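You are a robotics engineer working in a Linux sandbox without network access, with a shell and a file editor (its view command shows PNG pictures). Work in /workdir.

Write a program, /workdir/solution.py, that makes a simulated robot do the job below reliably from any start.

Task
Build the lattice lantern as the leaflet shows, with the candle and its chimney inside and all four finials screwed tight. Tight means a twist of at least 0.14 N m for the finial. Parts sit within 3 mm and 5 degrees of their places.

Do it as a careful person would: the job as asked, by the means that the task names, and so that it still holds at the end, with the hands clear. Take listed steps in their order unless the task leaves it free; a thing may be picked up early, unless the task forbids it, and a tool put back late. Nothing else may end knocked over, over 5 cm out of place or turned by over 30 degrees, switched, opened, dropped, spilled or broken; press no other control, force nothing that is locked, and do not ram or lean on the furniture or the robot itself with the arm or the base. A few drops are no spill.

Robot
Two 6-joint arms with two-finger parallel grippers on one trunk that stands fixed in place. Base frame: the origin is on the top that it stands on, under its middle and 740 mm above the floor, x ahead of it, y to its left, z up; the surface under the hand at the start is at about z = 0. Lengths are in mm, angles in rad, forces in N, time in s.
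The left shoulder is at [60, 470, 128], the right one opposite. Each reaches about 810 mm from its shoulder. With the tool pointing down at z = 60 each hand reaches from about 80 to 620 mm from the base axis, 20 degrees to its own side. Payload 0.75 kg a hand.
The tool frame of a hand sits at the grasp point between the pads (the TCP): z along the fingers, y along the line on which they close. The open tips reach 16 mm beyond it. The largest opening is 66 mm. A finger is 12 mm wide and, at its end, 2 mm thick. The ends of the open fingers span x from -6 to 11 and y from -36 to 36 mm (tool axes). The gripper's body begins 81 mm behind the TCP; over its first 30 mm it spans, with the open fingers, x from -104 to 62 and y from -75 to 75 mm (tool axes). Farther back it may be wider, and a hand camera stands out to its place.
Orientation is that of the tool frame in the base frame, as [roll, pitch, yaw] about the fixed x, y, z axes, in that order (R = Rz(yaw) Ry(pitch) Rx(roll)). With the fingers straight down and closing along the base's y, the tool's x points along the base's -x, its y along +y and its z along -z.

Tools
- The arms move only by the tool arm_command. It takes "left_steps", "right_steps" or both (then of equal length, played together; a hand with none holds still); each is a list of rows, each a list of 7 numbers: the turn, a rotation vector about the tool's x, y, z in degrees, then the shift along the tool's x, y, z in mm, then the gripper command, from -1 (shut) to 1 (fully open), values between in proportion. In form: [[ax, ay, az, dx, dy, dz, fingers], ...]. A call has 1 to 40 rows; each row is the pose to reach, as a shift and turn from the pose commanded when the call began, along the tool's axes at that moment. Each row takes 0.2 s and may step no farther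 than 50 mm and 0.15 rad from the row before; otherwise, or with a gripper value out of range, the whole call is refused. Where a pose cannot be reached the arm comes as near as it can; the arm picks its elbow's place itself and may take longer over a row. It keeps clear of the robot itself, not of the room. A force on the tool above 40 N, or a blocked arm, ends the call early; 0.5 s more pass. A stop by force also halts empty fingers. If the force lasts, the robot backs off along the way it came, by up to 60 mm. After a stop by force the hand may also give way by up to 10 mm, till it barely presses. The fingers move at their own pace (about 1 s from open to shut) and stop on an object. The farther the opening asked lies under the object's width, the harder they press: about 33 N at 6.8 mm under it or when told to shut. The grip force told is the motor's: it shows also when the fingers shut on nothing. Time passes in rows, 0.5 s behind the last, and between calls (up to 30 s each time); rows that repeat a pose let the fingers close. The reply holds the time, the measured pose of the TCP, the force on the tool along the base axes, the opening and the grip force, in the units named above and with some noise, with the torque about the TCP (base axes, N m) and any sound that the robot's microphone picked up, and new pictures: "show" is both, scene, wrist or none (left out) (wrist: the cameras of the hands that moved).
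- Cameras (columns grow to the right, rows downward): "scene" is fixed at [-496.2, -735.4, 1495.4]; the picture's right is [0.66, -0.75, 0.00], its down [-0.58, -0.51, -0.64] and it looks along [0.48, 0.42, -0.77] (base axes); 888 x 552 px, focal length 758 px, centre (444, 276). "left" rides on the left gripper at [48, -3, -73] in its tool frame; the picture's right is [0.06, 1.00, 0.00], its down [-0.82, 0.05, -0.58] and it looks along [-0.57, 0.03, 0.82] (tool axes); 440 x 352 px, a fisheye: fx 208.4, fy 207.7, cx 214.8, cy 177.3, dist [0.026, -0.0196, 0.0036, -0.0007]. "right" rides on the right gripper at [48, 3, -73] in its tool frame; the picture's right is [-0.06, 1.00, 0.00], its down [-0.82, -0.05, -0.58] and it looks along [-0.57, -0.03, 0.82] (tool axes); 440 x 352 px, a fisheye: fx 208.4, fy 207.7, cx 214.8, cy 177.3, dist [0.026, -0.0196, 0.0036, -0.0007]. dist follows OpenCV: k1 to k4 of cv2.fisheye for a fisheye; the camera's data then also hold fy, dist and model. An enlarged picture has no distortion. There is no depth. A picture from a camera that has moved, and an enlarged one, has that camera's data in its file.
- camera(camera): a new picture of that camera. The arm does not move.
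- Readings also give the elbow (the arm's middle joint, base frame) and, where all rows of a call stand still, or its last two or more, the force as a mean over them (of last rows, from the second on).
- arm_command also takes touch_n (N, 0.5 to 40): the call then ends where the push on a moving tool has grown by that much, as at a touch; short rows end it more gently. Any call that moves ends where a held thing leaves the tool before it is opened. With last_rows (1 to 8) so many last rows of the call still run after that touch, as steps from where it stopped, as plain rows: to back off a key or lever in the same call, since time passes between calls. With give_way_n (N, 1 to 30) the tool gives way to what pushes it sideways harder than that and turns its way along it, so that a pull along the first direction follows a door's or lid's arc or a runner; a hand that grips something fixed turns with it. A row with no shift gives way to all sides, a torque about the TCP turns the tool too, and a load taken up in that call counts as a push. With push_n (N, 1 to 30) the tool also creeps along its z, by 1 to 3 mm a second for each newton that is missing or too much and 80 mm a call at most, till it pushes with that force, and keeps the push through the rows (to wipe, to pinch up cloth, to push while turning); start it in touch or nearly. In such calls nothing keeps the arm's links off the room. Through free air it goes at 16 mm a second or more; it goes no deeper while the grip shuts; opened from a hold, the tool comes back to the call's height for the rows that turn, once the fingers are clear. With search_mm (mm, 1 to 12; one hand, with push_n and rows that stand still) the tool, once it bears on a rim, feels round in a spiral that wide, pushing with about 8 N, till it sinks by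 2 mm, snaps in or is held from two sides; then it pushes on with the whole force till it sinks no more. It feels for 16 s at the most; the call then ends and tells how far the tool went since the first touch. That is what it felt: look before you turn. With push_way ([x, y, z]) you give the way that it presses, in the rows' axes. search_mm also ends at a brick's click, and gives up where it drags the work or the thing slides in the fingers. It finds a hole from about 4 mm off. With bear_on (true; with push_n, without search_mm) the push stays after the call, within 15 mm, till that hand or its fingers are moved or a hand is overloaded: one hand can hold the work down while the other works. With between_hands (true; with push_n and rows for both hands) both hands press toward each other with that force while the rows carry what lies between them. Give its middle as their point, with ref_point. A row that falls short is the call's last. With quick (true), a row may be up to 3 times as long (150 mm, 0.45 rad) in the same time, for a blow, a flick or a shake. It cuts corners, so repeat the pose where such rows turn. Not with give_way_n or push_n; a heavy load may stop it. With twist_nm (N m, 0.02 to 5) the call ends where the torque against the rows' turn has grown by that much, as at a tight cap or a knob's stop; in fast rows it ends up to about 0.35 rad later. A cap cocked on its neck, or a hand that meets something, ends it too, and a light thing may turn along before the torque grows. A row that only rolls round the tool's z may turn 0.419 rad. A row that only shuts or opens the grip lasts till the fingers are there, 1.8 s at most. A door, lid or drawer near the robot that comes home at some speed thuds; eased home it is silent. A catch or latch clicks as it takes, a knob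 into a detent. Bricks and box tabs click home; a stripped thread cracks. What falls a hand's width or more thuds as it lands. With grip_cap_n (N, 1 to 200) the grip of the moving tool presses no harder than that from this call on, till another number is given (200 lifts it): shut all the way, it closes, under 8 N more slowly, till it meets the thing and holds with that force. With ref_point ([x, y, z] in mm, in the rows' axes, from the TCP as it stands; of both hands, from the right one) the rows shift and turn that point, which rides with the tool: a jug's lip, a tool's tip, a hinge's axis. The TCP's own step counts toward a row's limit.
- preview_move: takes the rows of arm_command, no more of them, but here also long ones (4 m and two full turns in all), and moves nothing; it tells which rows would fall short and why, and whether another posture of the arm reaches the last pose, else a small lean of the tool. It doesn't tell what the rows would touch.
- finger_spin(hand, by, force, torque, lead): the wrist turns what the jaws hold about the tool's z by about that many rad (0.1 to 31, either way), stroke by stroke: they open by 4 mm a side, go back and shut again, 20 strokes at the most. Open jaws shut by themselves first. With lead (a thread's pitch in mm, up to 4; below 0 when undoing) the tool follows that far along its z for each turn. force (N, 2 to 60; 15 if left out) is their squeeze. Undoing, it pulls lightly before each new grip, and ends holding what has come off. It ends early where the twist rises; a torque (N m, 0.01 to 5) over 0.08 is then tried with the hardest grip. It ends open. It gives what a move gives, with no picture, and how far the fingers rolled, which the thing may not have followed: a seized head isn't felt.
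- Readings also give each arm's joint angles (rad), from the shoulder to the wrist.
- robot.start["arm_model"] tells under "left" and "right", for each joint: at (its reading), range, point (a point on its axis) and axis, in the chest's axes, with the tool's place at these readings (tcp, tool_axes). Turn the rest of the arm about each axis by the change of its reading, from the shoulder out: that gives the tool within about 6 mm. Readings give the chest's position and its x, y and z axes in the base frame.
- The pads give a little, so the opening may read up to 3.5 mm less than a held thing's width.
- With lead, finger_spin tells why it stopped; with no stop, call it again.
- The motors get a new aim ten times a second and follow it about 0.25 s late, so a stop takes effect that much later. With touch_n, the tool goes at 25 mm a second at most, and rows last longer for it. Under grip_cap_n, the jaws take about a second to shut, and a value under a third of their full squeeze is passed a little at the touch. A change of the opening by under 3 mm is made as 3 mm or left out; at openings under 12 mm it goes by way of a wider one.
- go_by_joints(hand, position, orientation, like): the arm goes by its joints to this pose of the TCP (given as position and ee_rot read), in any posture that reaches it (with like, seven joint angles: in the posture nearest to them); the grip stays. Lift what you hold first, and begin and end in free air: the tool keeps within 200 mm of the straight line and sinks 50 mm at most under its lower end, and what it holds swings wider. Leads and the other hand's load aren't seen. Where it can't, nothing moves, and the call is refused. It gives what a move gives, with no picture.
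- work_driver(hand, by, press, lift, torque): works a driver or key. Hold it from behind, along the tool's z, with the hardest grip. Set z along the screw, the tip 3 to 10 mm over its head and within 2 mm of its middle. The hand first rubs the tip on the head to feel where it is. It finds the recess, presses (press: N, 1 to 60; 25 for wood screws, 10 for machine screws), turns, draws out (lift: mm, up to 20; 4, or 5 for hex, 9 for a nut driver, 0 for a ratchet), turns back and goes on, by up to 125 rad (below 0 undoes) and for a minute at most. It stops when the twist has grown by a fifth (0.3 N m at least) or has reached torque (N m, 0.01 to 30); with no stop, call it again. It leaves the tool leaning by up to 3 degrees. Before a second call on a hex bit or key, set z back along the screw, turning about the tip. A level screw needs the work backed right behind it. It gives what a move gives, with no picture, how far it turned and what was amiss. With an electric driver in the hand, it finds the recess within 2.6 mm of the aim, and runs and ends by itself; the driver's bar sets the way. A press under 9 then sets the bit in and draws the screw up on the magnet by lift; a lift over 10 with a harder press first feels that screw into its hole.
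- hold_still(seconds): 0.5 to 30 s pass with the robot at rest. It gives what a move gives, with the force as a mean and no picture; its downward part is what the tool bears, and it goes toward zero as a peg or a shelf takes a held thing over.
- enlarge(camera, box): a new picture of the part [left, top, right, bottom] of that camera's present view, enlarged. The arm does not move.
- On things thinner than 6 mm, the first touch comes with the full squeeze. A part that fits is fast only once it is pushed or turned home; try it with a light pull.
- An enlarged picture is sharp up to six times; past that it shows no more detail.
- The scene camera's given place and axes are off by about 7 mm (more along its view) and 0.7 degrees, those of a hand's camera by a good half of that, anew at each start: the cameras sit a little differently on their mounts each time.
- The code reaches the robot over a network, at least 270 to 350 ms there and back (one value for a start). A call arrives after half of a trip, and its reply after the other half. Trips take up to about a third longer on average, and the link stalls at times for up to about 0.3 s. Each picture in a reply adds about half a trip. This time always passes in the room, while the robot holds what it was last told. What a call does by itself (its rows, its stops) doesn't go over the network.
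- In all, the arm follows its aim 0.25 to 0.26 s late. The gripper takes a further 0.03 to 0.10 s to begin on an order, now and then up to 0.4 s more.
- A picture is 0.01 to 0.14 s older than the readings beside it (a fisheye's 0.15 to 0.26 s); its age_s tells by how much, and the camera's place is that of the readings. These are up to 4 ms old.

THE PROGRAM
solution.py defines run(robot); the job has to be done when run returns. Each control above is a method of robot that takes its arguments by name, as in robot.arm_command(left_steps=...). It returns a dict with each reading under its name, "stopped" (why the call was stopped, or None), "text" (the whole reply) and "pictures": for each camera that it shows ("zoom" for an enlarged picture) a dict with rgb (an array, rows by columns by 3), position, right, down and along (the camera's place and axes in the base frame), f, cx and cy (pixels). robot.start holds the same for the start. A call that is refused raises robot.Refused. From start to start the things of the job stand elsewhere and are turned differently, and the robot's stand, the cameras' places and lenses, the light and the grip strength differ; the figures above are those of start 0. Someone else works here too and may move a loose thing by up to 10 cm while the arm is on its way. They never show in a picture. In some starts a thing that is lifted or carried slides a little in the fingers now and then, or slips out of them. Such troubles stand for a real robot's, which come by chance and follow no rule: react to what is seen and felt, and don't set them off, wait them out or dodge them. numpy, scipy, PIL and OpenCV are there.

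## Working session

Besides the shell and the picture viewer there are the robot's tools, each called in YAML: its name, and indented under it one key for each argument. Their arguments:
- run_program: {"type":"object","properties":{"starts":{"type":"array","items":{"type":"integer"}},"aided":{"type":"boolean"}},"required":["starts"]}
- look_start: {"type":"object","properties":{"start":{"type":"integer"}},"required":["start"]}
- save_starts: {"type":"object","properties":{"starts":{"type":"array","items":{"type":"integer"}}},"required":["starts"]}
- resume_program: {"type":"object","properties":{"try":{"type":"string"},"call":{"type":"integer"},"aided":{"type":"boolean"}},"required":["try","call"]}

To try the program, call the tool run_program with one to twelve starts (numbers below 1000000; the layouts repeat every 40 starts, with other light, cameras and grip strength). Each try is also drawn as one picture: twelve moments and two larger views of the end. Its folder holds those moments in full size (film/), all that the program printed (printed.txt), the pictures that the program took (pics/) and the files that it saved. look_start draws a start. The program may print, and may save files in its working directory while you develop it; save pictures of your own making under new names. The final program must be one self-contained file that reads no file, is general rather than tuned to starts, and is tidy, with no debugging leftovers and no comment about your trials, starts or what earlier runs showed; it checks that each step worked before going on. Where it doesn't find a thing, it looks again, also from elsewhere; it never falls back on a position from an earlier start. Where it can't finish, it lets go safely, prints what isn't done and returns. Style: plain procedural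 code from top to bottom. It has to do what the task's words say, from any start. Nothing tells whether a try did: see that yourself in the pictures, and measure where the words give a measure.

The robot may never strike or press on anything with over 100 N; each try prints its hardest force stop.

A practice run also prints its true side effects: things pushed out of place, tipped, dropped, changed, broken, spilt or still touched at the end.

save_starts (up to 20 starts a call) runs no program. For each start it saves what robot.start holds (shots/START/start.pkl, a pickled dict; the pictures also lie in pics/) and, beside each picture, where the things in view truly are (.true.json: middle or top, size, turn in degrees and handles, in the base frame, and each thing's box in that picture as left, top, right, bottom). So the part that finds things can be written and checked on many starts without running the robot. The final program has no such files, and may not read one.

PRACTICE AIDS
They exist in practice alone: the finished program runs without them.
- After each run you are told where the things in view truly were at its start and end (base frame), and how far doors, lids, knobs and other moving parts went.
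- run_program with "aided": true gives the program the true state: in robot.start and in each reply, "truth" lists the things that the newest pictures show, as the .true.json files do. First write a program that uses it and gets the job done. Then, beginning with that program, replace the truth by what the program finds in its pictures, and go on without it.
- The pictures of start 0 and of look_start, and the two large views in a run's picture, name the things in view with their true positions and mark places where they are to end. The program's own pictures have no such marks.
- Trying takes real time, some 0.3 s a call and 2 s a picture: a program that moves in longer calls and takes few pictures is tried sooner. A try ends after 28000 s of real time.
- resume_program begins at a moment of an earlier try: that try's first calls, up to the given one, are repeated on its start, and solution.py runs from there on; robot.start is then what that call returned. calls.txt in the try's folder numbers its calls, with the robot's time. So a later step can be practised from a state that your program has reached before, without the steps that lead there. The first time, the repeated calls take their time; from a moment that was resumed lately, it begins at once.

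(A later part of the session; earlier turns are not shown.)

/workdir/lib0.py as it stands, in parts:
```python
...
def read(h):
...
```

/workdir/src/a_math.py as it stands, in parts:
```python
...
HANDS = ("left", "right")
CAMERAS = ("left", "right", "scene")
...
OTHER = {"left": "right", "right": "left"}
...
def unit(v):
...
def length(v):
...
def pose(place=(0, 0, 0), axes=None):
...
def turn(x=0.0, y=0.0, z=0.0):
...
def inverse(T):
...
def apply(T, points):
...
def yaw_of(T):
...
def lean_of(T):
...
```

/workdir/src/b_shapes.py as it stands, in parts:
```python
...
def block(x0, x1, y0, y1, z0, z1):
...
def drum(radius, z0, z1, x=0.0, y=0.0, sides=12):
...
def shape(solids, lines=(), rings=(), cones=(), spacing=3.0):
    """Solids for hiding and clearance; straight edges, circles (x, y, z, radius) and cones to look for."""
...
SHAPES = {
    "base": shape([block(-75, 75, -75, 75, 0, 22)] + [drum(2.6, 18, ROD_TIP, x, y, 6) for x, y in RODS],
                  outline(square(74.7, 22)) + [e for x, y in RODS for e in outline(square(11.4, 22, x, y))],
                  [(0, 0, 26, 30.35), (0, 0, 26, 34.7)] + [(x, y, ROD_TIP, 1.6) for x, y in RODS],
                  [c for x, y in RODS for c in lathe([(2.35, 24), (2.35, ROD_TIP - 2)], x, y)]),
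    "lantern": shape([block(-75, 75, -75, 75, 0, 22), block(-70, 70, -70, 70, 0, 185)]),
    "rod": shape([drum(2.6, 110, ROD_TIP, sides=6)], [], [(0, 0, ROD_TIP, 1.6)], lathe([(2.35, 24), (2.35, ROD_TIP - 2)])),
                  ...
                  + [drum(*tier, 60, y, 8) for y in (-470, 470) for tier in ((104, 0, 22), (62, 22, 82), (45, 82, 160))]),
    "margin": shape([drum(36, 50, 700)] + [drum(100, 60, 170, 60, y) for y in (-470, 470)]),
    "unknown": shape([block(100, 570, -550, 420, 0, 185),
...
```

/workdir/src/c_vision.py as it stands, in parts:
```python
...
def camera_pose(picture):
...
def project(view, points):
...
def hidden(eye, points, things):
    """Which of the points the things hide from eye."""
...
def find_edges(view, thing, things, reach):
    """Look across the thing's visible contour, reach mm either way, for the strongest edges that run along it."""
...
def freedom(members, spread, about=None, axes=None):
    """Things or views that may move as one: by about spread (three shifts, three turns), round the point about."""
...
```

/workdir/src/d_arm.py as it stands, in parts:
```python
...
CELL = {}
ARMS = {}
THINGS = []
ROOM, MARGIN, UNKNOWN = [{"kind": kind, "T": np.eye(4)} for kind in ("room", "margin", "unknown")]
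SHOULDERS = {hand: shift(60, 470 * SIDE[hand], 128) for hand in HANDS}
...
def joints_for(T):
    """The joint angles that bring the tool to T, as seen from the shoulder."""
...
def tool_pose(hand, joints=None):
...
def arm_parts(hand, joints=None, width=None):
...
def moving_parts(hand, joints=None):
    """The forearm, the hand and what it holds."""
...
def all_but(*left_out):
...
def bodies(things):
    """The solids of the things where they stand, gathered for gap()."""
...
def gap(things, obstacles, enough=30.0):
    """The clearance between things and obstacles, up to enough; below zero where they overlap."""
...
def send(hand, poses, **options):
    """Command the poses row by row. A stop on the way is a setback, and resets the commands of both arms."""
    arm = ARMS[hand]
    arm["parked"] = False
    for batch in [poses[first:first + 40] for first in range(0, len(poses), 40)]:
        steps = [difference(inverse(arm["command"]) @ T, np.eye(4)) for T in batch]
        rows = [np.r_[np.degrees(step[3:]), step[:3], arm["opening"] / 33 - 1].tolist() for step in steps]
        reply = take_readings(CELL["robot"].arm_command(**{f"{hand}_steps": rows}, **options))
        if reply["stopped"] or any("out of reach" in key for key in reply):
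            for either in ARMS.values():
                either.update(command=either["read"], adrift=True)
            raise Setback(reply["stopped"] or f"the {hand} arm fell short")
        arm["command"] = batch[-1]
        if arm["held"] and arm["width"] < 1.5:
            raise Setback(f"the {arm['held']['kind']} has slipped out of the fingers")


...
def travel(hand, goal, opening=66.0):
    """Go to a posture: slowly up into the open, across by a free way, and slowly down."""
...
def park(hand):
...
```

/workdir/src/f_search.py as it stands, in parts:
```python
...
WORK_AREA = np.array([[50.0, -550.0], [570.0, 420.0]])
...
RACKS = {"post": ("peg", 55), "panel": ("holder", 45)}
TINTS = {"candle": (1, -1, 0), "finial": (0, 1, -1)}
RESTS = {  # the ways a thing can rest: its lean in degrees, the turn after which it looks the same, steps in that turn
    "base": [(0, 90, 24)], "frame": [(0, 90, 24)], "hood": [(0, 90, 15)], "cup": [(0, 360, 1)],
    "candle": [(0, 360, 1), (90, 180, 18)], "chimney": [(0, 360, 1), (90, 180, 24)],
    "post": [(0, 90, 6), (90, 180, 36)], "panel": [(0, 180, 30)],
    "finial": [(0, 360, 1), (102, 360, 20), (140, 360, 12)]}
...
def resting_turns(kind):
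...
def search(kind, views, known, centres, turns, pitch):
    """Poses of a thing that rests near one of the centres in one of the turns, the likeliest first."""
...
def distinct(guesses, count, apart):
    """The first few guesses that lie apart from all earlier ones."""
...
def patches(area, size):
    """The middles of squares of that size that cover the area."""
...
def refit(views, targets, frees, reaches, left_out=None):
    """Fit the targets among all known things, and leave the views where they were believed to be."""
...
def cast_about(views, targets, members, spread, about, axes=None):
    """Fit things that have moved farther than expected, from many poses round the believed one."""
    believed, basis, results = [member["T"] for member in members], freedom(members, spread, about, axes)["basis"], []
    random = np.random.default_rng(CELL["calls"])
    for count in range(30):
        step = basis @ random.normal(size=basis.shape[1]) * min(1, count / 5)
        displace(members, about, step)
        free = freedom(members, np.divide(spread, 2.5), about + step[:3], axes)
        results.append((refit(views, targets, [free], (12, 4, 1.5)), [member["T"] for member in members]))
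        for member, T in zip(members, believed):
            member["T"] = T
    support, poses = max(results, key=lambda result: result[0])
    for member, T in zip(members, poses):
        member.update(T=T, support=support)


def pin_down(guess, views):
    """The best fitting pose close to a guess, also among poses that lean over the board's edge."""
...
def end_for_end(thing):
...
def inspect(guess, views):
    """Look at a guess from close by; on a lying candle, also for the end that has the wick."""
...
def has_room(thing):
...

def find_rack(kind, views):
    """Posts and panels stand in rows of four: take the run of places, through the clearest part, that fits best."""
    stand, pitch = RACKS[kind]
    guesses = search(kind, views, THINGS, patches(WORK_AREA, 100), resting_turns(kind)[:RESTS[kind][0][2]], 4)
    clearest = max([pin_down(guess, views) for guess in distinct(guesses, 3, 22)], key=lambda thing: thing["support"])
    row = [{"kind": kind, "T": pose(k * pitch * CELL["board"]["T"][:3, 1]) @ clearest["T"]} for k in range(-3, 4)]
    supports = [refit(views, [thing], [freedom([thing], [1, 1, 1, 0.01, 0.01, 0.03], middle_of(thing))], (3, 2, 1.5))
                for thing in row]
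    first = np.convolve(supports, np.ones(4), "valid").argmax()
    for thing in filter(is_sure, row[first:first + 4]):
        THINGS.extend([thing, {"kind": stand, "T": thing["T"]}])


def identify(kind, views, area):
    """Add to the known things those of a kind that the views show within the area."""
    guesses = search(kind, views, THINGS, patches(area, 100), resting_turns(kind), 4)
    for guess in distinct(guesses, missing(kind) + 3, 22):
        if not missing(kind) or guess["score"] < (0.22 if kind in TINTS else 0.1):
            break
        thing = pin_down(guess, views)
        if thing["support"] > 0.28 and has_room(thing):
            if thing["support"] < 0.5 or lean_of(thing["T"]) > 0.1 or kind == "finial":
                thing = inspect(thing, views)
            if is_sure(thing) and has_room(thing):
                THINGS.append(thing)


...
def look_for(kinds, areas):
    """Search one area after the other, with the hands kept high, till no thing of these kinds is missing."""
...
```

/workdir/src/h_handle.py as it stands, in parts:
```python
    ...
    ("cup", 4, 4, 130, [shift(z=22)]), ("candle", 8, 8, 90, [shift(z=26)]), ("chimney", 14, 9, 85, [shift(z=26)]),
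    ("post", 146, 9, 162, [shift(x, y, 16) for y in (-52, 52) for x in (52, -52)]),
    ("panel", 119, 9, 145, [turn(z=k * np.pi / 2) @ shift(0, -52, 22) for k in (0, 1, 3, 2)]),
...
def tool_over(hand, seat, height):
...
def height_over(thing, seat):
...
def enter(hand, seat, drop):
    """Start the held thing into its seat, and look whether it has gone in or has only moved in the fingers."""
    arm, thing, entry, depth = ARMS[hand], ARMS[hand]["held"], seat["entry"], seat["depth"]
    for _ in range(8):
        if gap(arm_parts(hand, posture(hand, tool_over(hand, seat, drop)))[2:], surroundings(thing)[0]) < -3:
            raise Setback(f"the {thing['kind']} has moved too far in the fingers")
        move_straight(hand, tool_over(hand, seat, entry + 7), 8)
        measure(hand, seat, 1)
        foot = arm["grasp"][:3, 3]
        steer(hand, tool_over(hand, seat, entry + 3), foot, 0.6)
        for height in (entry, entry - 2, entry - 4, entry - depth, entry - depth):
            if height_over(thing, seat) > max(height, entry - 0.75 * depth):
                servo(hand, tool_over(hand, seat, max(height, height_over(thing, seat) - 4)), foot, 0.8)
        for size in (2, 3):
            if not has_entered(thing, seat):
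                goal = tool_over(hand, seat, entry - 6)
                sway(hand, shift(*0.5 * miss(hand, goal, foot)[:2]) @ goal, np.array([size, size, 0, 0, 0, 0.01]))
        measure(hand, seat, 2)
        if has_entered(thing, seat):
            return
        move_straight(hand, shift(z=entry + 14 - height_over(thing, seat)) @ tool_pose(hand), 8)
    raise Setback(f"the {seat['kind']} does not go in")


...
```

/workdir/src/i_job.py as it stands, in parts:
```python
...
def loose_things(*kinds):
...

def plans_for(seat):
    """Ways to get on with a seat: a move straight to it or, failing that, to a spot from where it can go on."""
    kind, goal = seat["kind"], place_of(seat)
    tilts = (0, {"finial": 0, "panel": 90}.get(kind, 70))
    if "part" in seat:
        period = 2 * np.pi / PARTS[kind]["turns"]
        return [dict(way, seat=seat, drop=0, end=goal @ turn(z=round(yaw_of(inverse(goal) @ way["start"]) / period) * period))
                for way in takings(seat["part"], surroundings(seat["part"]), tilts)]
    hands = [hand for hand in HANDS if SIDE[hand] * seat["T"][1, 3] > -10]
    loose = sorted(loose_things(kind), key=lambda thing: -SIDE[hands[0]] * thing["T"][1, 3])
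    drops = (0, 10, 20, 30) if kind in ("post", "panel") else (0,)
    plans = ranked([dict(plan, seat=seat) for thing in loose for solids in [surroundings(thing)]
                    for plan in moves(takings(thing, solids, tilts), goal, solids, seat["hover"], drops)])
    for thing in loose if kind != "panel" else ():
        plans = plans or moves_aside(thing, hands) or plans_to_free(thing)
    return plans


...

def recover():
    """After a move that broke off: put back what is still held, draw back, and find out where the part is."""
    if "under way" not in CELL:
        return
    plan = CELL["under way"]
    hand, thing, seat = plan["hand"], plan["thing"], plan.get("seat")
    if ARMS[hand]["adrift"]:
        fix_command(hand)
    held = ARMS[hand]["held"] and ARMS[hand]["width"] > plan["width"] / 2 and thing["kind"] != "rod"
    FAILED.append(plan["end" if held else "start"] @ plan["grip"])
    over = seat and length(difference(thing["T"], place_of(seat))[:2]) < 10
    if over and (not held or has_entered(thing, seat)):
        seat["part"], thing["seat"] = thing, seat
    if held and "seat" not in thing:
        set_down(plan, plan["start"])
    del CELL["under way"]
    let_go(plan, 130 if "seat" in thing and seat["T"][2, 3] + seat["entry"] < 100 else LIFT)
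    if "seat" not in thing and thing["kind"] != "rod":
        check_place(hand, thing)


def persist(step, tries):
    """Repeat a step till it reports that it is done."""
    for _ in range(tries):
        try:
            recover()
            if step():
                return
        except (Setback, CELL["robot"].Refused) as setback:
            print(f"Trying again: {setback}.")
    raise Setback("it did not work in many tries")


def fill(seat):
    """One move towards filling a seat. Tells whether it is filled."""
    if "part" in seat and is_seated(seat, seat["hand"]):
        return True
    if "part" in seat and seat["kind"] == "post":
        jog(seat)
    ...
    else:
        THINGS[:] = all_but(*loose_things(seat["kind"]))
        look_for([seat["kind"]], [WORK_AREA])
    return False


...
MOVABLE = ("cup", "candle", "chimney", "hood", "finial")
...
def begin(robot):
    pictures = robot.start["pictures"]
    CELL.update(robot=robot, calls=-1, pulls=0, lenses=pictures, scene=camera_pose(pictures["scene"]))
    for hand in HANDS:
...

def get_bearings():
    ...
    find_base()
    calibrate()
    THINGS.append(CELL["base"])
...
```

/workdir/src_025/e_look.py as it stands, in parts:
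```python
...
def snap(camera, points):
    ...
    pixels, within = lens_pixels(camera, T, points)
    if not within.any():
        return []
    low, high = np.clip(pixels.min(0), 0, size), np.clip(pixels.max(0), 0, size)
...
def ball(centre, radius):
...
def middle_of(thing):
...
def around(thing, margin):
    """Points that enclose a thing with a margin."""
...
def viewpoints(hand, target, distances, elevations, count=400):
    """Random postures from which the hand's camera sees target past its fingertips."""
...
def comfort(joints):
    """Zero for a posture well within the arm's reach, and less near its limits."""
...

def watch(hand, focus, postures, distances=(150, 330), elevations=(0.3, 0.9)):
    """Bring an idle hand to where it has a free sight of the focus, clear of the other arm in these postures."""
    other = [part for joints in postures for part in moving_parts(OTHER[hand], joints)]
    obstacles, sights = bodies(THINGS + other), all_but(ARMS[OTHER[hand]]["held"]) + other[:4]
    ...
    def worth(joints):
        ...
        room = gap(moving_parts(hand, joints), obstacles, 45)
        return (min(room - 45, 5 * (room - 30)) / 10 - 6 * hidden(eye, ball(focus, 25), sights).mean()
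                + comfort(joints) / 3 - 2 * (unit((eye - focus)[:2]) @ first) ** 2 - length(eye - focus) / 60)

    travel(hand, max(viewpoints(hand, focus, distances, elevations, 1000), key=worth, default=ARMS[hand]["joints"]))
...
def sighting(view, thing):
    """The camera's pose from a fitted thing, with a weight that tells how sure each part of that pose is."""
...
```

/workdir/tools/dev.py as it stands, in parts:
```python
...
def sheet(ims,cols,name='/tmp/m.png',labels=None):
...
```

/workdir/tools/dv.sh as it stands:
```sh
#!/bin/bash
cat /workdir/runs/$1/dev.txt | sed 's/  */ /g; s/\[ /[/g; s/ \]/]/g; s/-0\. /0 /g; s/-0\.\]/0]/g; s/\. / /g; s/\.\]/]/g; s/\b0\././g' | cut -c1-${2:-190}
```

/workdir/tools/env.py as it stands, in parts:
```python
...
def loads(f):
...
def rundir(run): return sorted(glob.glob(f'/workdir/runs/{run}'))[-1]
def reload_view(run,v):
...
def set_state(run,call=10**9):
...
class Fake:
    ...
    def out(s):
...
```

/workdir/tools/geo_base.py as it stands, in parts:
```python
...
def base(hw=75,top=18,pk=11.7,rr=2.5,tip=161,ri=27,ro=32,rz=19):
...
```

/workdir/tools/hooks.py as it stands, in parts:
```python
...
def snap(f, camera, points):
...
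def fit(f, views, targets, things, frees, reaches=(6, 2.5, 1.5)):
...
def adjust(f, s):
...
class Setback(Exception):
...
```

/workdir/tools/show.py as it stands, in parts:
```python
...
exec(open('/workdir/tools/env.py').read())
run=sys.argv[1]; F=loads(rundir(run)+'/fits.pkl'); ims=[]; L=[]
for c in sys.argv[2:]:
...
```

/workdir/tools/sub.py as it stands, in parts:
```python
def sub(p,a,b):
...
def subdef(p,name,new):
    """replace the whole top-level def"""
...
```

```bash
cd /workdir && cat > /tmp/a.py <<'E'
exec(open('/workdir/tools/env.py').read())
import collections
ok=[]
for run in sorted(glob.glob('runs/02[3-6]_*')):
  if not os.path.exists(run+'/reads.pkl'): continue
  for r in loads(run+'/reads.pkl'):
    for h in HANDS:
        T=pose(r[h+'_position'],Rotation.from_euler('xyz',r[h+'_ee_rot']).as_matrix())
        if length((T-SHOULDERS[h])[:2,3])>260: continue
        P=np.vstack([np.c_[apply(T,b['points'][:,:3]),np.full(len(b['points']),k)] for k,b in enumerate(SHAPES['hand']['solids'])])
        d=length(P[:,:2]-SHOULDERS[h][:2,3]); k=d.argmin()
        bad=any(h+' hand out of reach' in key for key in r)
        q=joints_for(inverse(SHOULDERS[h])@T); loc=apply(inverse(SHOULDERS[h]@turn(z=q[0])),P[k,:3])
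        if bad: print('BAD',run[5:],r['call'],h,round(d[k]),P[k].round(),loc.round(),q.round(2))
        elif d[k]<115: ok.append((round(d[k]),round(P[k,2]/10)*10,int(P[k,3])))
print(sorted(set(ok))[:60])
E
python3 /tmp/a.py | cut -c1-900
```

```text
BAD 025_start1 238 right 115 [ 133. -560.  166.    0.] [115.  -3.  38.] [-0.86 -0.05  2.4   0.41  1.66 -2.67]
BAD 025_start1 244 right 103 [ 124. -551.  159.    0.] [103.   5.  31.] [-0.96 -0.06  2.45  0.49  1.66 -2.73]
BAD 025_start1 250 right 99 [ 122. -548.  157.    0.] [99.  9. 29.] [-0.99 -0.06  2.47  0.51  1.66 -2.75]
BAD 025_start1 256 right 99 [ 123. -547.  157.    0.] [99. 10. 29.] [-0.99 -0.06  2.47  0.52  1.66 -2.75]
BAD 025_start1 262 right 98 [ 122. -546.  157.    0.] [97. 10. 29.] [-1.   -0.06  2.47  0.53  1.66 -2.75]
BAD 025_start1 268 right 97 [ 121. -546.  157.    0.] [97. 10. 29.] [-1.   -0.06  2.48  0.52  1.66 -2.76]
BAD 025_start1 274 right 97 [ 121. -546.  156.    0.] [97. 10. 28.] [-1.   -0.06  2.48  0.52  1.66 -2.76]
BAD 026_start41 261 right 109 [ 136. -548.  166.    0.] [108.  13.  38.] [-0.92  0.03  2.43  0.47  1.67 -2.52]
BAD 026_start41 272 right 127 [ 132. -365.  128.    0.] [127.   1.   0.] [ 0.96  0.04  2.4  -0.43  1.51  2.79]
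BAD 026_start41 279 right 104 [ 138. -539.  169.    0.] [103.  12.  41.] [-0.85 -0.07  2.44  0.42  1.6   0.7 ]
BAD 026_start41 290 right 119 [ 131. -375.  139.    0.] [119.   1.  11.] [ 0.92 -0.1   2.44 -0.4   1.44 -0.44]
BAD 026_start41 298 right 110 [ 137. -549.  165.    0.] [109.  13.  37.] [-0.92  0.04  2.43  0.47  1.67 -2.51]
BAD 026_start41 305 right 105 [ 137. -541.  169.    0.] [104.  11.  41.] [-0.85 -0.07  2.43  0.41  1.59  0.7 ]
BAD 026_start41 315 right 126 [ 132. -367.  132.    0.] [126.   0.   4.] [ 0.96  0.02  2.4  -0.44  1.52  2.78]
[(1, 370, 2), (1, 380, 2), (1, 410, 1), (2, 370, 2), (2, 400, 2), (2, 440, 3), (3, 350, 2), (3, 360, 2), (3, 380, 2), (3, 520, 3), (5, 370, 2), (6, 350, 2), (6, 360, 2), (7, 400, 2), (7, 450, 1), (9, 380, 2), (12, 380, 2), (12, 390, 2), (14, 390, 2), (15, 380, 2), (17, 370, 2), (17, 380, 2), (18, 360, 2), (18, 380, 2), (19, 430, 2), (20, 370, 2), (21, 380, 2), (21, 390, 2), (23, 360, 2), (23, 390, 2), (23, 400, 2), (24, 380, 2), (25, 370, 2), (25, 380, 2), (25, 390, 2), (26, 360, 2), (27, 360, 2), (27, 390, 2), (28, 370, 2), (28, 380, 2), (29, 360, 2), (29, 390, 2), (30, 380, 2), (30, 390, 2), (31, 390, 2), (31, 430, 2), (31, 450, 2), (32, 370, 2), (32, 390, 2), (32, 400, 2), (33, 360, 2), (33, 390, 2), (34, 370, 2), (34, 390, 2), (36, 400, 2), (37, 370, 2), (37, 380, 2), (38, 360, 2), (38, 390, 2), (39, 360, 2)]
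```

```bash
cd /workdir && sed -i "s/elif d\[k\]<115: ok.append.*/elif d[k]<150 and P[k,2]<300: ok.append((round(d[k]),round(P[k,2]\/10)*10,int(P[k,3])))/; s/if bad: print.*/if bad: pass/" /tmp/a.py && python3 /tmp/a.py | cut -c1-900; cat tools/plan_test.py | head -60; cat src/a_math.py | head -30
```

```text
[(77, 280, 4), (86, 90, 2), (87, 90, 2), (87, 100, 2), (88, 90, 2), (88, 100, 2), (88, 190, 3), (88, 200, 3), (88, 230, 3), (89, 130, 2), (89, 210, 3), (90, 90, 2), (91, 130, 2), (92, 240, 3), (96, 160, 0), (97, 160, 0), (97, 200, 0), (98, 160, 0), (98, 200, 0), (99, 200, 0), (100, 200, 0), (102, 160, 0), (103, 130, 2), (103, 170, 0), (103, 210, 0), (104, 120, 2), (104, 130, 2), (104, 170, 0), (104, 220, 0), (105, 110, 2), (105, 150, 2), (105, 170, 0), (105, 220, 0), (106, 110, 2), (108, 170, 0), (109, 170, 0), (110, 170, 0), (110, 210, 0), (112, 210, 0), (113, 120, 0), (114, 100, 0), (114, 150, 0), (114, 170, 0), (114, 210, 0), (115, 100, 0), (115, 150, 0), (118, 140, 0), (118, 180, 0), (119, 120, 0), (119, 140, 0), (119, 160, 0), (119, 190, 0), (119, 240, 2), (120, 120, 0), (120, 140, 0), (120, 150, 0), (120, 190, 2), (120, 210, 0), (120, 210, 2), (120, 240, 2)]
exec(open('/workdir/tools/det_test.py').read().split("if __name__")[0])
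import copy
def log(*a): pass
S0=copy.deepcopy(SEATS)
def world(s):
    set_state('013_start3'); SEATS[:]=copy.deepcopy(S0); rnd=np.random.default_rng(s)
    for h in HANDS: ARMS[h].update(stand=SHOULDERS[h],zero=np.zeros(6),parked=True)
    T=truths.load(s%40); p=min([x['centre'] for x in T if x['name']=='grooved post'],key=lambda c:c[1])
    CELL['base']={'kind':'base','T':shift(p[0]-55,p[1]-150,12)}; CELL['board']={'kind':'board','T':shift(p[0]-77,p[1]-150,0)}
    THINGS[:]=[ROOM,MARGIN,CELL['base'],CELL['board'],{'kind':'leaflet','T':shift(p[0]+140,p[1]-265,0)}]
    for x in T:
        g={'kind':NAME[x['name']]}; g['T']=turn(z=np.radians(x['yaw']) if x['tilt']<3 else rnd.uniform(-3,3))@turn(x=np.radians(x['tilt']))
        if 3<=x['tilt']<30 or x['tilt']>115:
            d=np.array(x['centre'][:2])-CELL['board']['T'][:2,3]; e=np.abs(np.abs(d)-(148,375)); n=np.eye(3)[e.argmin()]*np.sign(d[e.argmin()])
            g['T']=turn(*np.cross(UP,n)*np.radians(x['tilt']))@turn(z=np.radians(x['yaw']))
        g['T']=pose(x['centre']-middle_of(g))@g['T']; THINGS.append(g)
        if g['kind'] in RACKS: THINGS.append({'kind':RACKS[g['kind']][0],'T':g['T']})
    while missing('finial'):
        g={'kind':'finial','T':shift(rnd.uniform(110,480),rnd.uniform(-400,340),11)@turn(z=rnd.uniform(-3,3))@turn(x=1.78)}; g['T'][2,3]+=ground(g['T'][None,:3,3])[0]
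        if gap([g],surroundings()[1])>18 and gap([g],surroundings()[0])>-2 and np.ptp(ground(around(g,5)))==0 and min(length((g['T']-SHOULDERS[h])[:2,3]) for h in HANDS)<540: THINGS.append(g)
OUT=[]
def carry_out(plans):
    if not plans: raise Setback('none')
    p=plans[0]; t=p['thing']
    if 'seat' in p:
        t.update(T=p['end'],seat=p['seat']); p['seat']['part']=t; p['seat']['T']=inverse(CELL['base']['T'])@p['end']
        if p['merit']<-35 and t['kind']!='finial' or lean_of(p['start'])>1: OUT.append('%s(%d,%d,%d)'%(t['kind'][:3],p['merit'],p['tilt'],p['drop']))
    else:
        t['T']=p['end']; l=lean_of(t['T']); want=np.radians(RESTS[t['kind']][int(l>1)][0]); ax=unit(np.cross(UP,t['T'][:3,2])); m=middle_of(t)
        t['T']=pose(m)@turn(*ax*(want-l))@pose(-m)@t['T']; t['T']=shift(z=ground(m[None])[0]-apply(t['T'],SHAPES[t['kind']]['corners'])[:,2].min())@t['T']
        OUT.append('%s%s%s%d'%(t['kind'][:3] if t['kind']!='finial' else '','_' if lean_of(t['T'])>1 else '>',p['hand'][0],p['tilt']))
def pull(rod,motion):
    if not takings(rod,surroundings()): raise Setback('rod')
    b=CELL['base']; r=(rod['T']-b['T'])[:3,3]; d=motion[:3,3]; p=rod['T'][:3,3]
    b['T']=motion@pose(p)@turn(z=np.cross(r,d)[2]/16600)@pose(-p)@b['T']; OUT.append('P')
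    for t in THINGS:
        while t['kind']=='finial' and gap([t],bodies([b]))<0: t['T']=pose(2*unit(d))@t['T']; OUT[-1]+='!'
if __name__=='__main__':
  for s in eval(sys.argv[1]):
    world(s); OUT[:]=[]; t0=time.time(); seat={'kind':'tow'}
    try:
        for _ in range(20):
            CELL['calls']+=1
            if draw_near(): break
        OUT.append(str(CELL['base']['T'][:2,3].round().astype(int)))
        for seat in SEATS:
            for _ in range(6):
                CELL['calls']+=1
                if 'part' not in seat: carry_out(plans_for(seat))
            if 'part' not in seat: raise Setback('loop')
    except Setback as e: 
        OUT.append('FAIL %s %s'%(seat['kind'],e)); pickle.dump((CELL,ARMS,THINGS),open('/tmp/fail%d.pkl'%s,'wb'))
        for t in THINGS:
            if t['kind']==seat['kind'] and 'seat' not in t: OUT.append('%s ax%s %s'%(middle_of(t).round(),t['T'][:3,2],[(w['hand'],w['tilt'],w['width'],int(w['merit'])) for w in takings(t,surroundings(t))]))
    print(s,'%ds'%(time.time()-t0),*OUT,flush=True)
from contextlib import suppress
from functools import partial
from itertools import product

import cv2
import numpy as np
from scipy.optimize import least_squares
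from scipy.spatial import ConvexHull
from scipy.spatial.transform import Rotation

UP = np.array([0.0, 0.0, 1.0])
HANDS = ("left", "right")
CAMERAS = ("left", "right", "scene")
SIDE = {"left": 1, "right": -1}
OTHER = {"left": "right", "right": "left"}
CORNERS = ((1, 1), (-1, 1), (-1, -1), (1, -1))


# ---------------------------------------------------------------- poses (4 x 4 matrices, mm and rad)

def unit(v):
    return v / (length(v)[..., None] + 1e-12)


def length(v):
    return np.sqrt(np.einsum("...i,...i", v, v))


def pose(place=(0, 0, 0), axes=None):
    T = np.eye(4)
```

```bash
cd /workdir && for p in 41:501 41:620 69:443 69:503 49:384 49:447 49:505 51:414 51:495 45:498 42:344; do s=${p%:*}; c=${p#*:}; tools/dv.sh 026_start$s | sed 's/lead \[[^]]*\]//' | awk -v c=$c '$1>=c && $1<=c+1' | tr '\n' ' '; echo; done; cat > /tmp/a.py <<'E'
exec(open('/workdir/tools/env.py').read())
run='026_start51'; f=[f for f in loads(rundir(run)+'/fits.pkl') if f['call']==505][0]
V=reload_view(run,f['views'][2]); base=[t for t in f['things'] if t['kind']=='base'][0]
im=V['rgb'].copy(); ims=[]
for x,y in ((52,52),(-52,52),(52,-52)):
    p=project(V,apply(base['T'],(x,y,145))).astype(int); c=cv2.resize(im[p[1]-70:p[1]+70,p[0]-50:p[0]+50],None,fx=4,fy=4,interpolation=cv2.INTER_CUBIC)
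    for z in range(125,166,5):
        q=((project(V,apply(base['T'],(x,y,z)))-p+(50,70))*4).astype(int); cv2.putText(c,'-%d'%z,(q[0]+90,q[1]+4),0,.45,(0,255,0))
    ims.append(c)
sheet(ims,3)
E
python3 /tmp/a.py
```

```text
501 move_ -> [-.6 2.7 -17 2.1 .5 .2] z 151.9  Fz 12 502 move_ -> [-.9 0 -4 .7 .5 -.3] z 125.8  Fz 9 
620 move_ -> [.5 .9 -10.1 1.3 .5 .1] z 145.6  Fz 13 621 move_ -> [-1.8 -.9 1 .1 .2 0] z 114.6  Fz 7 
443 move_ -> [-.7 1.4 -11 1.2 .6 -.1] z 146.7  Fz 11 444 move_ -> [-.4 2.3 -5.2 1.1 .4 0] z 121.9  Fz 10 
503 move_ -> [.1 1.5 -9.7 .9 .6 .3] z 145.9  Fz 10 504 move_ -> [-.2 2.5 -5.6 .8 .4 .3] z 121.5  Fz 10 
384 move_ -> [.4 -.5 -9.5 1 .2 -.3] z 144.9  Fz 5 385 move_ -> [.7 .2 2.1 .1 .1 .2] z 112.8  Fz 3 
447 move_ -> [.3 2.7 -13.2 1.1 1.1 .4] z 147.1  Fz 11 448 move_ -> [-.1 3.8 -6 1 .4 .2] z 123.1  Fz 10 
505 move_ -> [-.4 .8 -10.1 1.3 .6 -.1] z 145.1  Fz 12 506 move_ -> [-.1 1 -4 .6 .3 .2] z 119.0  Fz 9 
414 move_ -> [.9 2.8 -18.4 1.9 .3 -.2] z 153.9  Fz 12 415 move_ -> [-.1 .2 2.7 -.1 0 -.1] z 121.3  Fz 1 
495 move_ -> [-.5 2.4 -13.8 1.4 1 .1] z 149.0  Fz 13 496 move_ -> [-1 2.8 -6.1 1.1 .7 -.3] z 125.1  Fz 11 
498 move_ -> [1.1 1.5 -11.8 1.1 .5 -.1] z 147.2  Fz 12 499 move_ -> [0 1 -3.3 .6 .2 -.1] z 120.6  Fz 9 
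344 move_ -> [0 1.5 -17.7 1.8 .5 .2] z 153.0  Fz 10 345 move_ -> [-.1 2.2 -6.2 1 .4 .1] z 129.2  Fz 9 
```

View /tmp/m.png

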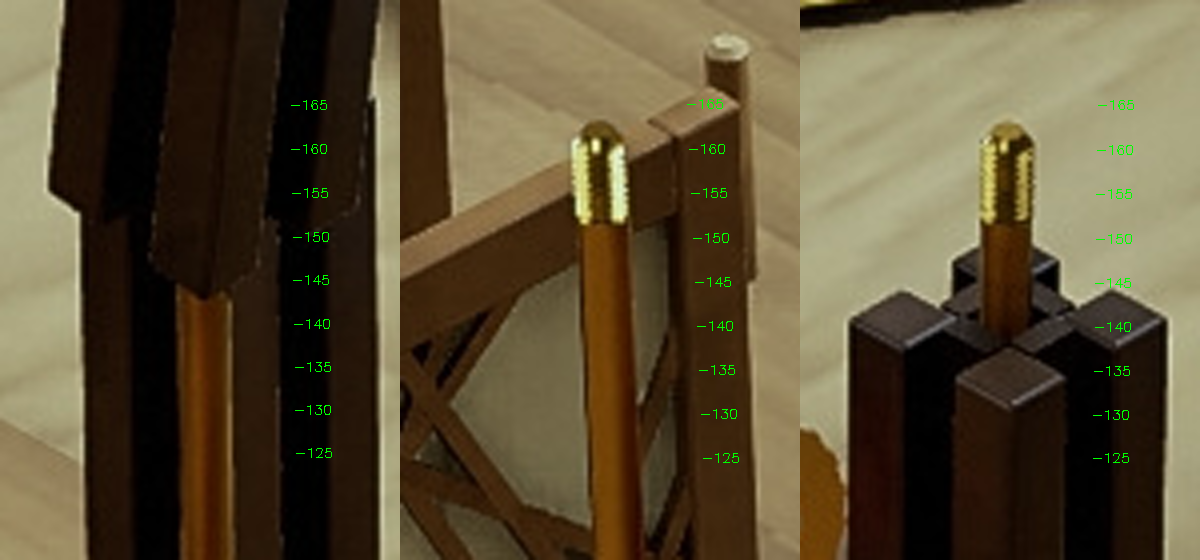

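```bash
cd /workdir
cat > /tmp/a.py <<'E'
exec(open('/workdir/tools/env.py').read())
run='026_start65'; set_state(run,100)
for f in [f for f in loads(rundir(run)+'/pins.pkl') if f['targets'][0]['kind']=='finial' and length(middle_of(f['targets'][0])[:2]-(165,96))<12][:3]:
    views=[reload_view(run,v) for v in f['views']]; THINGS[:]=f['things']; t=f['targets'][0]
    print('board',CELL['board']['T'][:2,3].round(1),np.degrees(yaw_of(CELL['board']['T'])))
    G=search('finial',views,THINGS,[middle_of(t)[:2]],resting_turns('finial'),1.2)
    for k,g in enumerate(G[:40]):
        s=refit(views,[g],[freedom([g],[1.5,1.5,1.5,.04,.04,.08],middle_of(g))],(3,2,1.5))
        if s>.27 or k<3: print(k,'%.2f %.2f'%(g['score'],s),middle_of(g).round(),g['T'][:3,2].round(2),['%s%.2f'%(v['camera'][0],v['support']) for v in views if v['support']])
E
python3 /tmp/a.py
```

```text
board [302.6  10.3] 0.06760076128416813
0 0.35 0.26 [161.  96.  13.] [-0.54  0.35 -0.77] ['r0.22', 'r0.26', 'l0.26', 'l0.22', 'l0.24']
1 0.34 0.26 [161.  94.  13.] [-0.64  0.04 -0.77] ['r0.30', 'r0.31', 'l0.19', 'l0.22', 'l0.20']
2 0.33 0.21 [162. 100.  20.] [ 0. -0.  1.] ['r0.01', 'r0.25', 'l0.23', 'l0.23', 'l0.20']
10 0.31 0.30 [167.  94.  16.] [ 0.92 -0.35 -0.19] ['s0.01', 'r0.12', 'r0.25', 'l0.37', 'l0.33', 'l0.23']
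14 0.30 0.30 [166.  95.  21.] [ 0.86 -0.46 -0.21] ['s0.00', 'r0.03', 'r0.37', 'l0.41', 'l0.36', 'l0.26']
board [302.6  10.3] 0.06760076128416813
0 0.38 0.18 [161. 100.  21.] [-0.25  0.94 -0.21] ['s0.00', 's0.00', 'r0.06', 'l0.27', 'l0.14', 'l0.10']
1 0.38 0.19 [163.  98.  27.] [-0.    0.01  1.  ] ['s0.00', 'r0.21', 'l0.19', 'l0.20', 'l0.21']
2 0.38 0.18 [161.  99.  22.] [-0.57  0.79 -0.22] ['s0.00', 'r0.14', 'l0.23', 'l0.17', 'l0.14']
26 0.31 0.30 [166.  95.  17.] [ 0.9  -0.38 -0.21] ['s0.01', 's0.00', 'r0.28', 'l0.37', 'l0.32', 'l0.22']
board [302.6  10.3] 0.06760076128416813
0 0.39 0.23 [166.  95.  12.] [ 0.56 -0.32 -0.76] ['r0.10', 'l0.27', 'l0.16', 'l0.29']
1 0.36 0.03 [165.  97.  15.] [-0.  0.  1.] ['l0.03', 'l0.03']
2 0.36 0.20 [166.  97.  12.] [ 0.31 -0.57 -0.76] ['r0.08', 'l0.17', 'l0.20', 'l0.23']
4 0.35 0.28 [163.  95.  10.] [ 0.84 -0.51 -0.2 ] ['l0.15', 'l0.42', 'l0.10']
```

```bash
cd /workdir && cat > /tmp/a.py <<'E'
exec(open('/workdir/tools/env.py').read())
# distribution of the offsets that single views want, for sure finials
import collections
D=collections.defaultdict(list)
for run in ['026_start%d'%s for s in eval(sys.argv[1])]:
    set_state(run,130)
    for f in [f for f in loads(rundir(run)+'/pins.pkl') if f['targets'][0]['kind']=='finial' and f['targets'][0]['support']>.45]:
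        THINGS[:]=[x for x in f['things'] if length(x['T'][:3,3]-f['targets'][0]['T'][:3,3])>25]
        if len(f['views'])<3: continue
        for k,v in enumerate(f['views']):
            V=reload_view(run,v); t=dict(f['targets'][0]); 
            fr=freedom([t],[1.2,1.2,0,0,0,0],axes=V['T'][:3,:3]); s=fit([V],[t],THINGS,[fr],(6,2.5,1.5))
            e=find_edges(V,t,THINGS+[t],1.5)
            if e and e['weight'].sum()>22: D[v['camera'][0]=='s',V['f']>1100 and v['camera'][0]!='s'].append((s,length(fr['moved'])*1.2))
for k,x in D.items(): print(k,len(x),'support',np.percentile(np.array(x)[:,0],[5,25,50,75,95]).round(2),'offset',np.percentile(np.array(x)[:,1],[25,50,75,90,97]).round(2))
E
python3 /tmp/a.py 41,65,48,49,51,54,60,42
```

```text
(True, False) 108 support [0.46 0.55 0.58 0.6  0.64] offset [0.09 0.18 0.31 0.49 1.  ]
(False, False) 184 support [0.33 0.4  0.47 0.52 0.61] offset [0.25 0.4  0.59 0.8  1.45]
(False, True) 29 support [0.51 0.56 0.59 0.63 0.67] offset [0.11 0.21 0.3  0.38 0.59]
```

```bash
cd /workdir && cp -r src src_026 && cat tools/sub.py && cat > /tmp/e.py <<'E'
exec(open('/workdir/tools/sub.py').read())
sub('b','drum(100, 60, 170, 60, y)','drum(128, 90, 175, 60, y, 16)')
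sub('b','"lantern": shape([block(-75, 75, -75, 75, 0, 22), block(-70, 70, -70, 70, 0, 185)])','"lantern": shape([block(-88, 88, -88, 88, 0, 22), block(-83, 83, -83, 83, 0, 185)])')
sub('e','''def watch(hand, focus, postures, distances=(150, 330), elevations=(0.3, 0.9)):
    """Bring an idle hand to where it has a free sight of the focus, clear of the other arm in these postures."""
''','''def watch(hand, focus, postures, distances=(150, 330), elevations=(0.3, 0.9), views=()):
    """Bring an idle hand to where it sees the focus from a new side, clear of the other arm in these postures."""
''')
sub('e','''        return (min(room - 45, 5 * (room - 30)) / 10 - 6 * hidden(eye, ball(focus, 25), sights).mean()
                + comfort(joints) / 3 - 2 * (unit((eye - focus)[:2]) @ first) ** 2 - length(eye - focus) / 60)
''','''        likeness = [2 * unit(eye - focus) @ unit(view["T"][:3, 3] - focus) for view in views]
        return (min(room - 45, 5 * (room - 30)) / 10 - 6 * hidden(eye, ball(focus, 25), sights).mean() + comfort(joints) / 3
                - 2 * max(likeness, default=unit((eye - focus)[:2]) @ first) ** 2 - length(eye - focus) / 60)
''')
subdef('e','calibrate','''def base_as_seen(views, rough):
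    """The base where it seems to be in views from a camera whose pose is not yet known well."""
    seen = dict(CELL["base"])
    if rough:
        refit(views, [seen], [freedom([seen], [12, 12, 12, 0.03, 0.03, 0.03], views[0]["T"][:3, 3])], (45, 12, 4))
    cast_about(views, [seen], [seen], [8, 8, 10, 0.04, 0.04, 0.04], middle_of(seen))
    return seen


def calibrate():
    """Look at the base and at the fingertips from several postures, since the readings are millimetres off."""
    base, sightings, scenes = CELL["base"], [], []
    for hand in HANDS:
        obstacles = bodies(THINGS + arm_parts(OTHER[hand]))
        choices = [joints for joints in viewpoints(hand, middle_of(base), (280, 380), (0.8, 1.5), 1500)
                   if gap(moving_parts(hand, joints), obstacles) >= 30]
        chosen = [min(choices, key=lambda joints: length(joints[3:] - (0, 1.3, 0)))]
        for _ in range(6):
            chosen.append(max(choices, key=lambda joints: length((chosen - joints) * (2, 1, 1, 1, 1.5, 0.8)).min()))
        for joints in sorted(chosen, key=lambda joints: joints[5]):
            travel(hand, joints)
            rough = sum(s["hand"] == hand and s["of"] == "base" for s in sightings) < 2
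            for view in snap(hand, around(base, 40 if rough else 12)):
                seen = base_as_seen([view], rough)
                if seen["support"] > 0.52:
                    sightings.append(sighting(view, seen))
            tips = {"kind": "finger tips", "T": tool_pose(hand)}
            for view in snap(hand, apply(tips["T"], block(-10, 20, -48, 48, 0, 20))) if rough else []:
                view["robot"] = []
                if fit([view], [tips], [], [freedom([view], [4, 4, 4, 0.005, 0.005, 0.005])], (12, 3, 1.5)) > 0.45:
                    sightings.append(sighting(view, tips))
            agreed = adjust(sightings)
        if sum(s["hand"] == hand for s in agreed) < 7:
            raise Setback(f"the {hand} camera did not make out the base")
        scenes += snap("scene", around(base, 45))
        park(hand)
    seen = base_as_seen(scenes + snap("scene", around(base, 45)), True)
    if seen["support"] < 0.52:
        raise Setback("the fixed camera did not make out the base")
    CELL["scene"] = base["T"] @ inverse(seen["T"]) @ CELL["scene"]
''')
sub('f','''        for member, T in zip(members, believed):
            member["T"] = T
    support, poses''','''        for member, T in zip(members, believed):
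            member["T"] = T
        if results[-1][0] > 0.68:
            break
    support, poses''')
subdef('f','inspect','''def inspect(guess):
    """Look at a guess closely from several sides; on a lying candle, also for the end that has the wick."""
    hand, views = "left" if middle_of(guess)[1] > 0 else "right", []
    park(OTHER[hand])
    for _ in range(2):
        watch(hand, middle_of(guess), [ARMS[OTHER[hand]]["joints"]], (280, 420), (0.8, 1.5), views)
        views += snap(hand, around(guess, 30))
    views += snap("scene", around(guess, 30))
    thing = pin_down(guess, views)
    if thing["kind"] == "candle" and lean_of(thing["T"]) > 1:
        wicks = [{"kind": "wick", "T": T, "candle": T} for T in (thing["T"], end_for_end(thing))]
        for wick in wicks:
            fit(views, [wick], [thing], [freedom([wick], [0.7, 0.7, 0, 0, 0, 0])], (2,))
        thing["T"] = max(wicks, key=lambda wick: wick["support"])["candle"]
    return thing
''')
subdef('f','find_rack','''def find_rack(kind, views):
    """Posts and panels stand in rows of four: take the run of places, through one of the guesses, that fits best."""
    (stand, pitch), runs = RACKS[kind], []
    guesses = search(kind, views, THINGS, patches(WORK_AREA, 100), resting_turns(kind)[:RESTS[kind][0][2]], 4)
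    for guess in [pin_down(guess, views) for guess in distinct(guesses, 5, 35)]:
        row = [{"kind": kind, "T": pose(k * pitch * CELL["board"]["T"][:3, 1]) @ guess["T"]} for k in range(-3, 4)]
        supports = [refit(views, [thing], [freedom([thing], [1, 1, 1, 0.01, 0.01, 0.03], middle_of(thing))], (3, 2, 1.5))
                    for thing in row]
        runs += [(np.mean(supports[k:k + 4]), row[k:k + 4]) for k in range(4)]
    support, row = max(runs, key=lambda run: run[0])
    for thing in row if support > 0.4 else ():
        THINGS.extend([thing, {"kind": stand, "T": thing["T"]}])
''')
sub('f','''        if thing["support"] > 0.28 and has_room(thing):
            if thing["support"] < 0.5 or lean_of(thing["T"]) > 0.1 or kind == "finial":
                thing = inspect(thing, views)
''','''        if kind in TINTS or (thing["support"] > 0.28 and has_room(thing)):
            thing = inspect(thing)
''')
sub('h','("post", 146, 9, 162,','("post", 146, 26, 162,')
sub('h','''        for height in (entry, entry - 2, entry - 4, entry - depth, entry - depth):
''','''        for height in entry - np.minimum([0, 2, 4, 9, *np.arange(9, max(10, depth), 4)], depth):
''')
sub('h','goal = tool_over(hand, seat, entry - 6)','goal = tool_over(hand, seat, min(entry, height_over(thing, seat)) - 6)')
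E
python3 /tmp/e.py && diff src_026/h_handle.py src/h_handle.py
```

```text
def sub(p,a,b):
    import glob
    p=glob.glob('/workdir/src/%s_*.py'%p)[0] if len(p)==1 else p
    s=open(p).read(); assert s.count(a)==1,(p,a,s.count(a)); open(p,'w').write(s.replace(a,b))
def subdef(p,name,new):
    """replace the whole top-level def"""
    import glob,re
    p=glob.glob('/workdir/src/%s_*.py'%p)[0] if len(p)==1 else p
    s=open(p).read(); m=re.search(r'^def %s\(.*?(?=^\S|\Z)'%name,s,re.S|re.M); assert m,(p,name)
    open(p,'w').write(s[:m.start()]+(new.strip('\n')+'\n\n\n' if new else '')+s[m.end():])
113c113
<     ("post", 146, 9, 162, [shift(x, y, 16) for y in (-52, 52) for x in (52, -52)]),
---
>     ("post", 146, 26, 162, [shift(x, y, 16) for y in (-52, 52) for x in (52, -52)]),
161c161
<         for height in (entry, entry - 2, entry - 4, entry - depth, entry - depth):
---
>         for height in entry - np.minimum([0, 2, 4, 9, *np.arange(9, max(10, depth), 4)], depth):
166c166
<                 goal = tool_over(hand, seat, entry - 6)
---
>                 goal = tool_over(hand, seat, min(entry, height_over(thing, seat)) - 6)
```

```bash
cd /workdir && cat > /tmp/e.py <<'E'
exec(open('/workdir/tools/sub.py').read())
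sub('e','''    if seen["support"] < 0.52:
        raise Setback("the fixed camera did not make out the base")
    CELL["scene"] = base["T"] @ inverse(seen["T"]) @ CELL["scene"]
''','''    CELL.update(scene=base["T"] @ inverse(seen["T"]) @ CELL["scene"], cameras=CAMERAS if seen["support"] > 0.52 else HANDS)
''')
sub('e','    if not within.any():\n','    if camera not in CELL["cameras"] or not within.any():\n')
sub('i','''    CELL.update(robot=robot, calls=-1, pulls=0, lenses=pictures, scene=camera_pose(pictures["scene"]))''','''    CELL.update(robot=robot, calls=-1, pulls=0, cameras=CAMERAS, lenses=pictures, scene=camera_pose(pictures["scene"]))''')
sub('d','''            raise Setback(reply["stopped"] or''','''            CELL["bumped"] = CELL.get("bumped") or "force" in str(reply["stopped"])
            raise Setback(reply["stopped"] or''')
sub('i','''            recover()
            if step():''','''            recover()
            if CELL.pop("bumped", False) and "board" in CELL:
                look_afresh("frame", *MOVABLE)
            if step():''')
sub('i','''        THINGS[:] = all_but(*loose_things(seat["kind"]))
        look_for([seat["kind"]], [WORK_AREA])
''','''        look_afresh(seat["kind"])
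''')
sub('i','''def plans_for(seat):''','''def look_afresh(*kinds):
    THINGS[:] = all_but(*loose_things(*kinds))
    look_for(kinds, [WORK_AREA])


def plans_for(seat):''')
sub('i','''    """Repeat a step till it reports that it is done."""''','''    """Repeat a step till it reports that it is done. Where a hand has met something, look what has been moved."""''')
E
python3 /tmp/e.py; grep -h STOPPED runs/02[456]*/dev.txt | cut -d: -f2 | sed 's/[0-9.]\+/N/g' | cut -c1-150 | sort | uniq -c; cat > /tmp/a.py <<'E'
exec(open('/workdir/tools/env.py').read())
import time
for run in sys.argv[1:]:
    set_state(run,60); THINGS[:]=[ROOM,MARGIN,UNKNOWN]; out=[]; t0=time.time(); n={}
    for f in [f for f in loads(rundir(run)+'/fits.pkl') if f['call']<=CELL['calls'] and f['targets'][0]['kind']=='base']:
        V=reload_view(run,f['views'][0]); V['T']=V['believed']; CELL['base']=f['targets'][0]; old=CELL['base']['support']
        n[V['camera']]=n.get(V['camera'],0)+1
        if old<.63: out.append('%s %.2f>%.2f'%(V['camera'][0],old,base_as_seen([V],n[V['camera']]<3)['support']))
    print(run,*out,'%ds'%(time.time()-t0),sep=' | ')
E
python3 /tmp/a.py 026_start45 026_start69 026_start51 026_start65 025_start1 025_start5
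```

```text
      1  the arm was blocked (arm near the robot's body); the commanded pose is now the measured one
     19  the force on the tool passed its limit at N N (the readings are from after the stop); the commanded pose is now the measured one
      7  the held thing left the tool; the commanded pose is now the measured one
     37  the torque grew by the amount asked; the commanded pose is now the measured one
026_start45 | l 0.56>0.56 | l 0.36>0.66 | l 0.36>0.69 | l 0.32>0.70 | l 0.41>0.52 | l 0.45>0.67 | l 0.61>0.60 | 17s
026_start69 | s 0.56>0.50 | 0s
026_start51 | l 0.36>0.41 | 2s
026_start65 | l 0.60>0.59 | l 0.63>0.62 | 5sTraceback (most recent call last):
  File "/tmp/a.py", line 6, in <module>
    V=reload_view(run,f['views'][0]); V['T']=V['believed']; CELL['base']=f['targets'][0]; old=CELL['base']['support']
  File "<string>", line 14, in reload_view
  File "<string>", line 7, in loads
FileNotFoundError: [Errno 2] No such file or directory: '/workdir/runs/025_start1/jpg0.pkl'
```

```bash
cd /workdir && cat > /tmp/e.py <<'E'
exec(open('/workdir/tools/sub.py').read())
sub('e','''    cast_about(views, [seen], [seen], [8, 8, 10, 0.04, 0.04, 0.04], middle_of(seen))
''','''    for size in (12, 7):
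        cast_about(views, [seen], [seen], size * np.array([1, 1, 1, 0.004, 0.004, 0.004]), middle_of(seen))
''')
sub('e','''                if seen["support"] > 0.52:''','''                if seen["support"] > 0.54:''')
sub('e','''sum(s["hand"] == hand for s in agreed) < 7''','''sum(s["hand"] == hand and s["of"] == "base" for s in agreed) < 5''')
E
python3 /tmp/e.py; python3 /tmp/a.py 026_start45 026_start51 & (python3 tools/plan_test.py "range(0,20)" > /tmp/p1.txt 2>&1; wait) ; python3 tools/plan_test.py "range(20,30)" > /tmp/p2.txt 2>&1 & python3 tools/plan_test.py "range(30,40)" > /tmp/p3.txt 2>&1; wait; cat /tmp/p[123].txt | cut -c1-150
```

```text
026_start45 | l 0.56>0.56 | l 0.36>0.66 | l 0.36>0.69 | l 0.32>0.70 | l 0.41>0.68 | l 0.45>0.67 | l 0.61>0.60 | 31s
026_start51 | l 0.36>0.73 | 3s
Traceback (most recent call last):
  File "/workdir/tools/plan_test.py", line 44, in <module>
    if draw_near(): break
       ~~~~~~~~~^^
  File "/workdir/solution.py", line 1696, in draw_near
  File "/workdir/solution.py", line 1678, in pull_towards
    return False
        ^^^^^^^^
  File "/workdir/solution.py", line 1678, in <lambda>
    return False
    
  File "/workdir/solution.py", line 1675, in cost
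    thing["waits"] = thing.get("waits", 0) + 1
    
KeyError: 'pulls'
Traceback (most recent call last):
  File "/workdir/tools/plan_test.py", line 44, in <module>
    if draw_near(): break
       ~~~~~~~~~^^
  File "/workdir/solution.py", line 1696, in draw_near
  File "/workdir/solution.py", line 1678, in pull_towards
    return False
        ^^^^^^^^
  File "/workdir/solution.py", line 1678, in <lambda>
    return False
    
  File "/workdir/solution.py", line 1675, in cost
    thing["waits"] = thing.get("waits", 0) + 1
    
KeyError: 'pulls'
Traceback (most recent call last):
  File "/workdir/tools/plan_test.py", line 44, in <module>
    if draw_near(): break
       ~~~~~~~~~^^
  File "/workdir/solution.py", line 1696, in draw_near
  File "/workdir/solution.py", line 1678, in pull_towards
    return False
        ^^^^^^^^
  File "/workdir/solution.py", line 1678, in <lambda>
    return False
    
  File "/workdir/solution.py", line 1675, in cost
    thing["waits"] = thing.get("waits", 0) + 1
    
KeyError: 'pulls'
```

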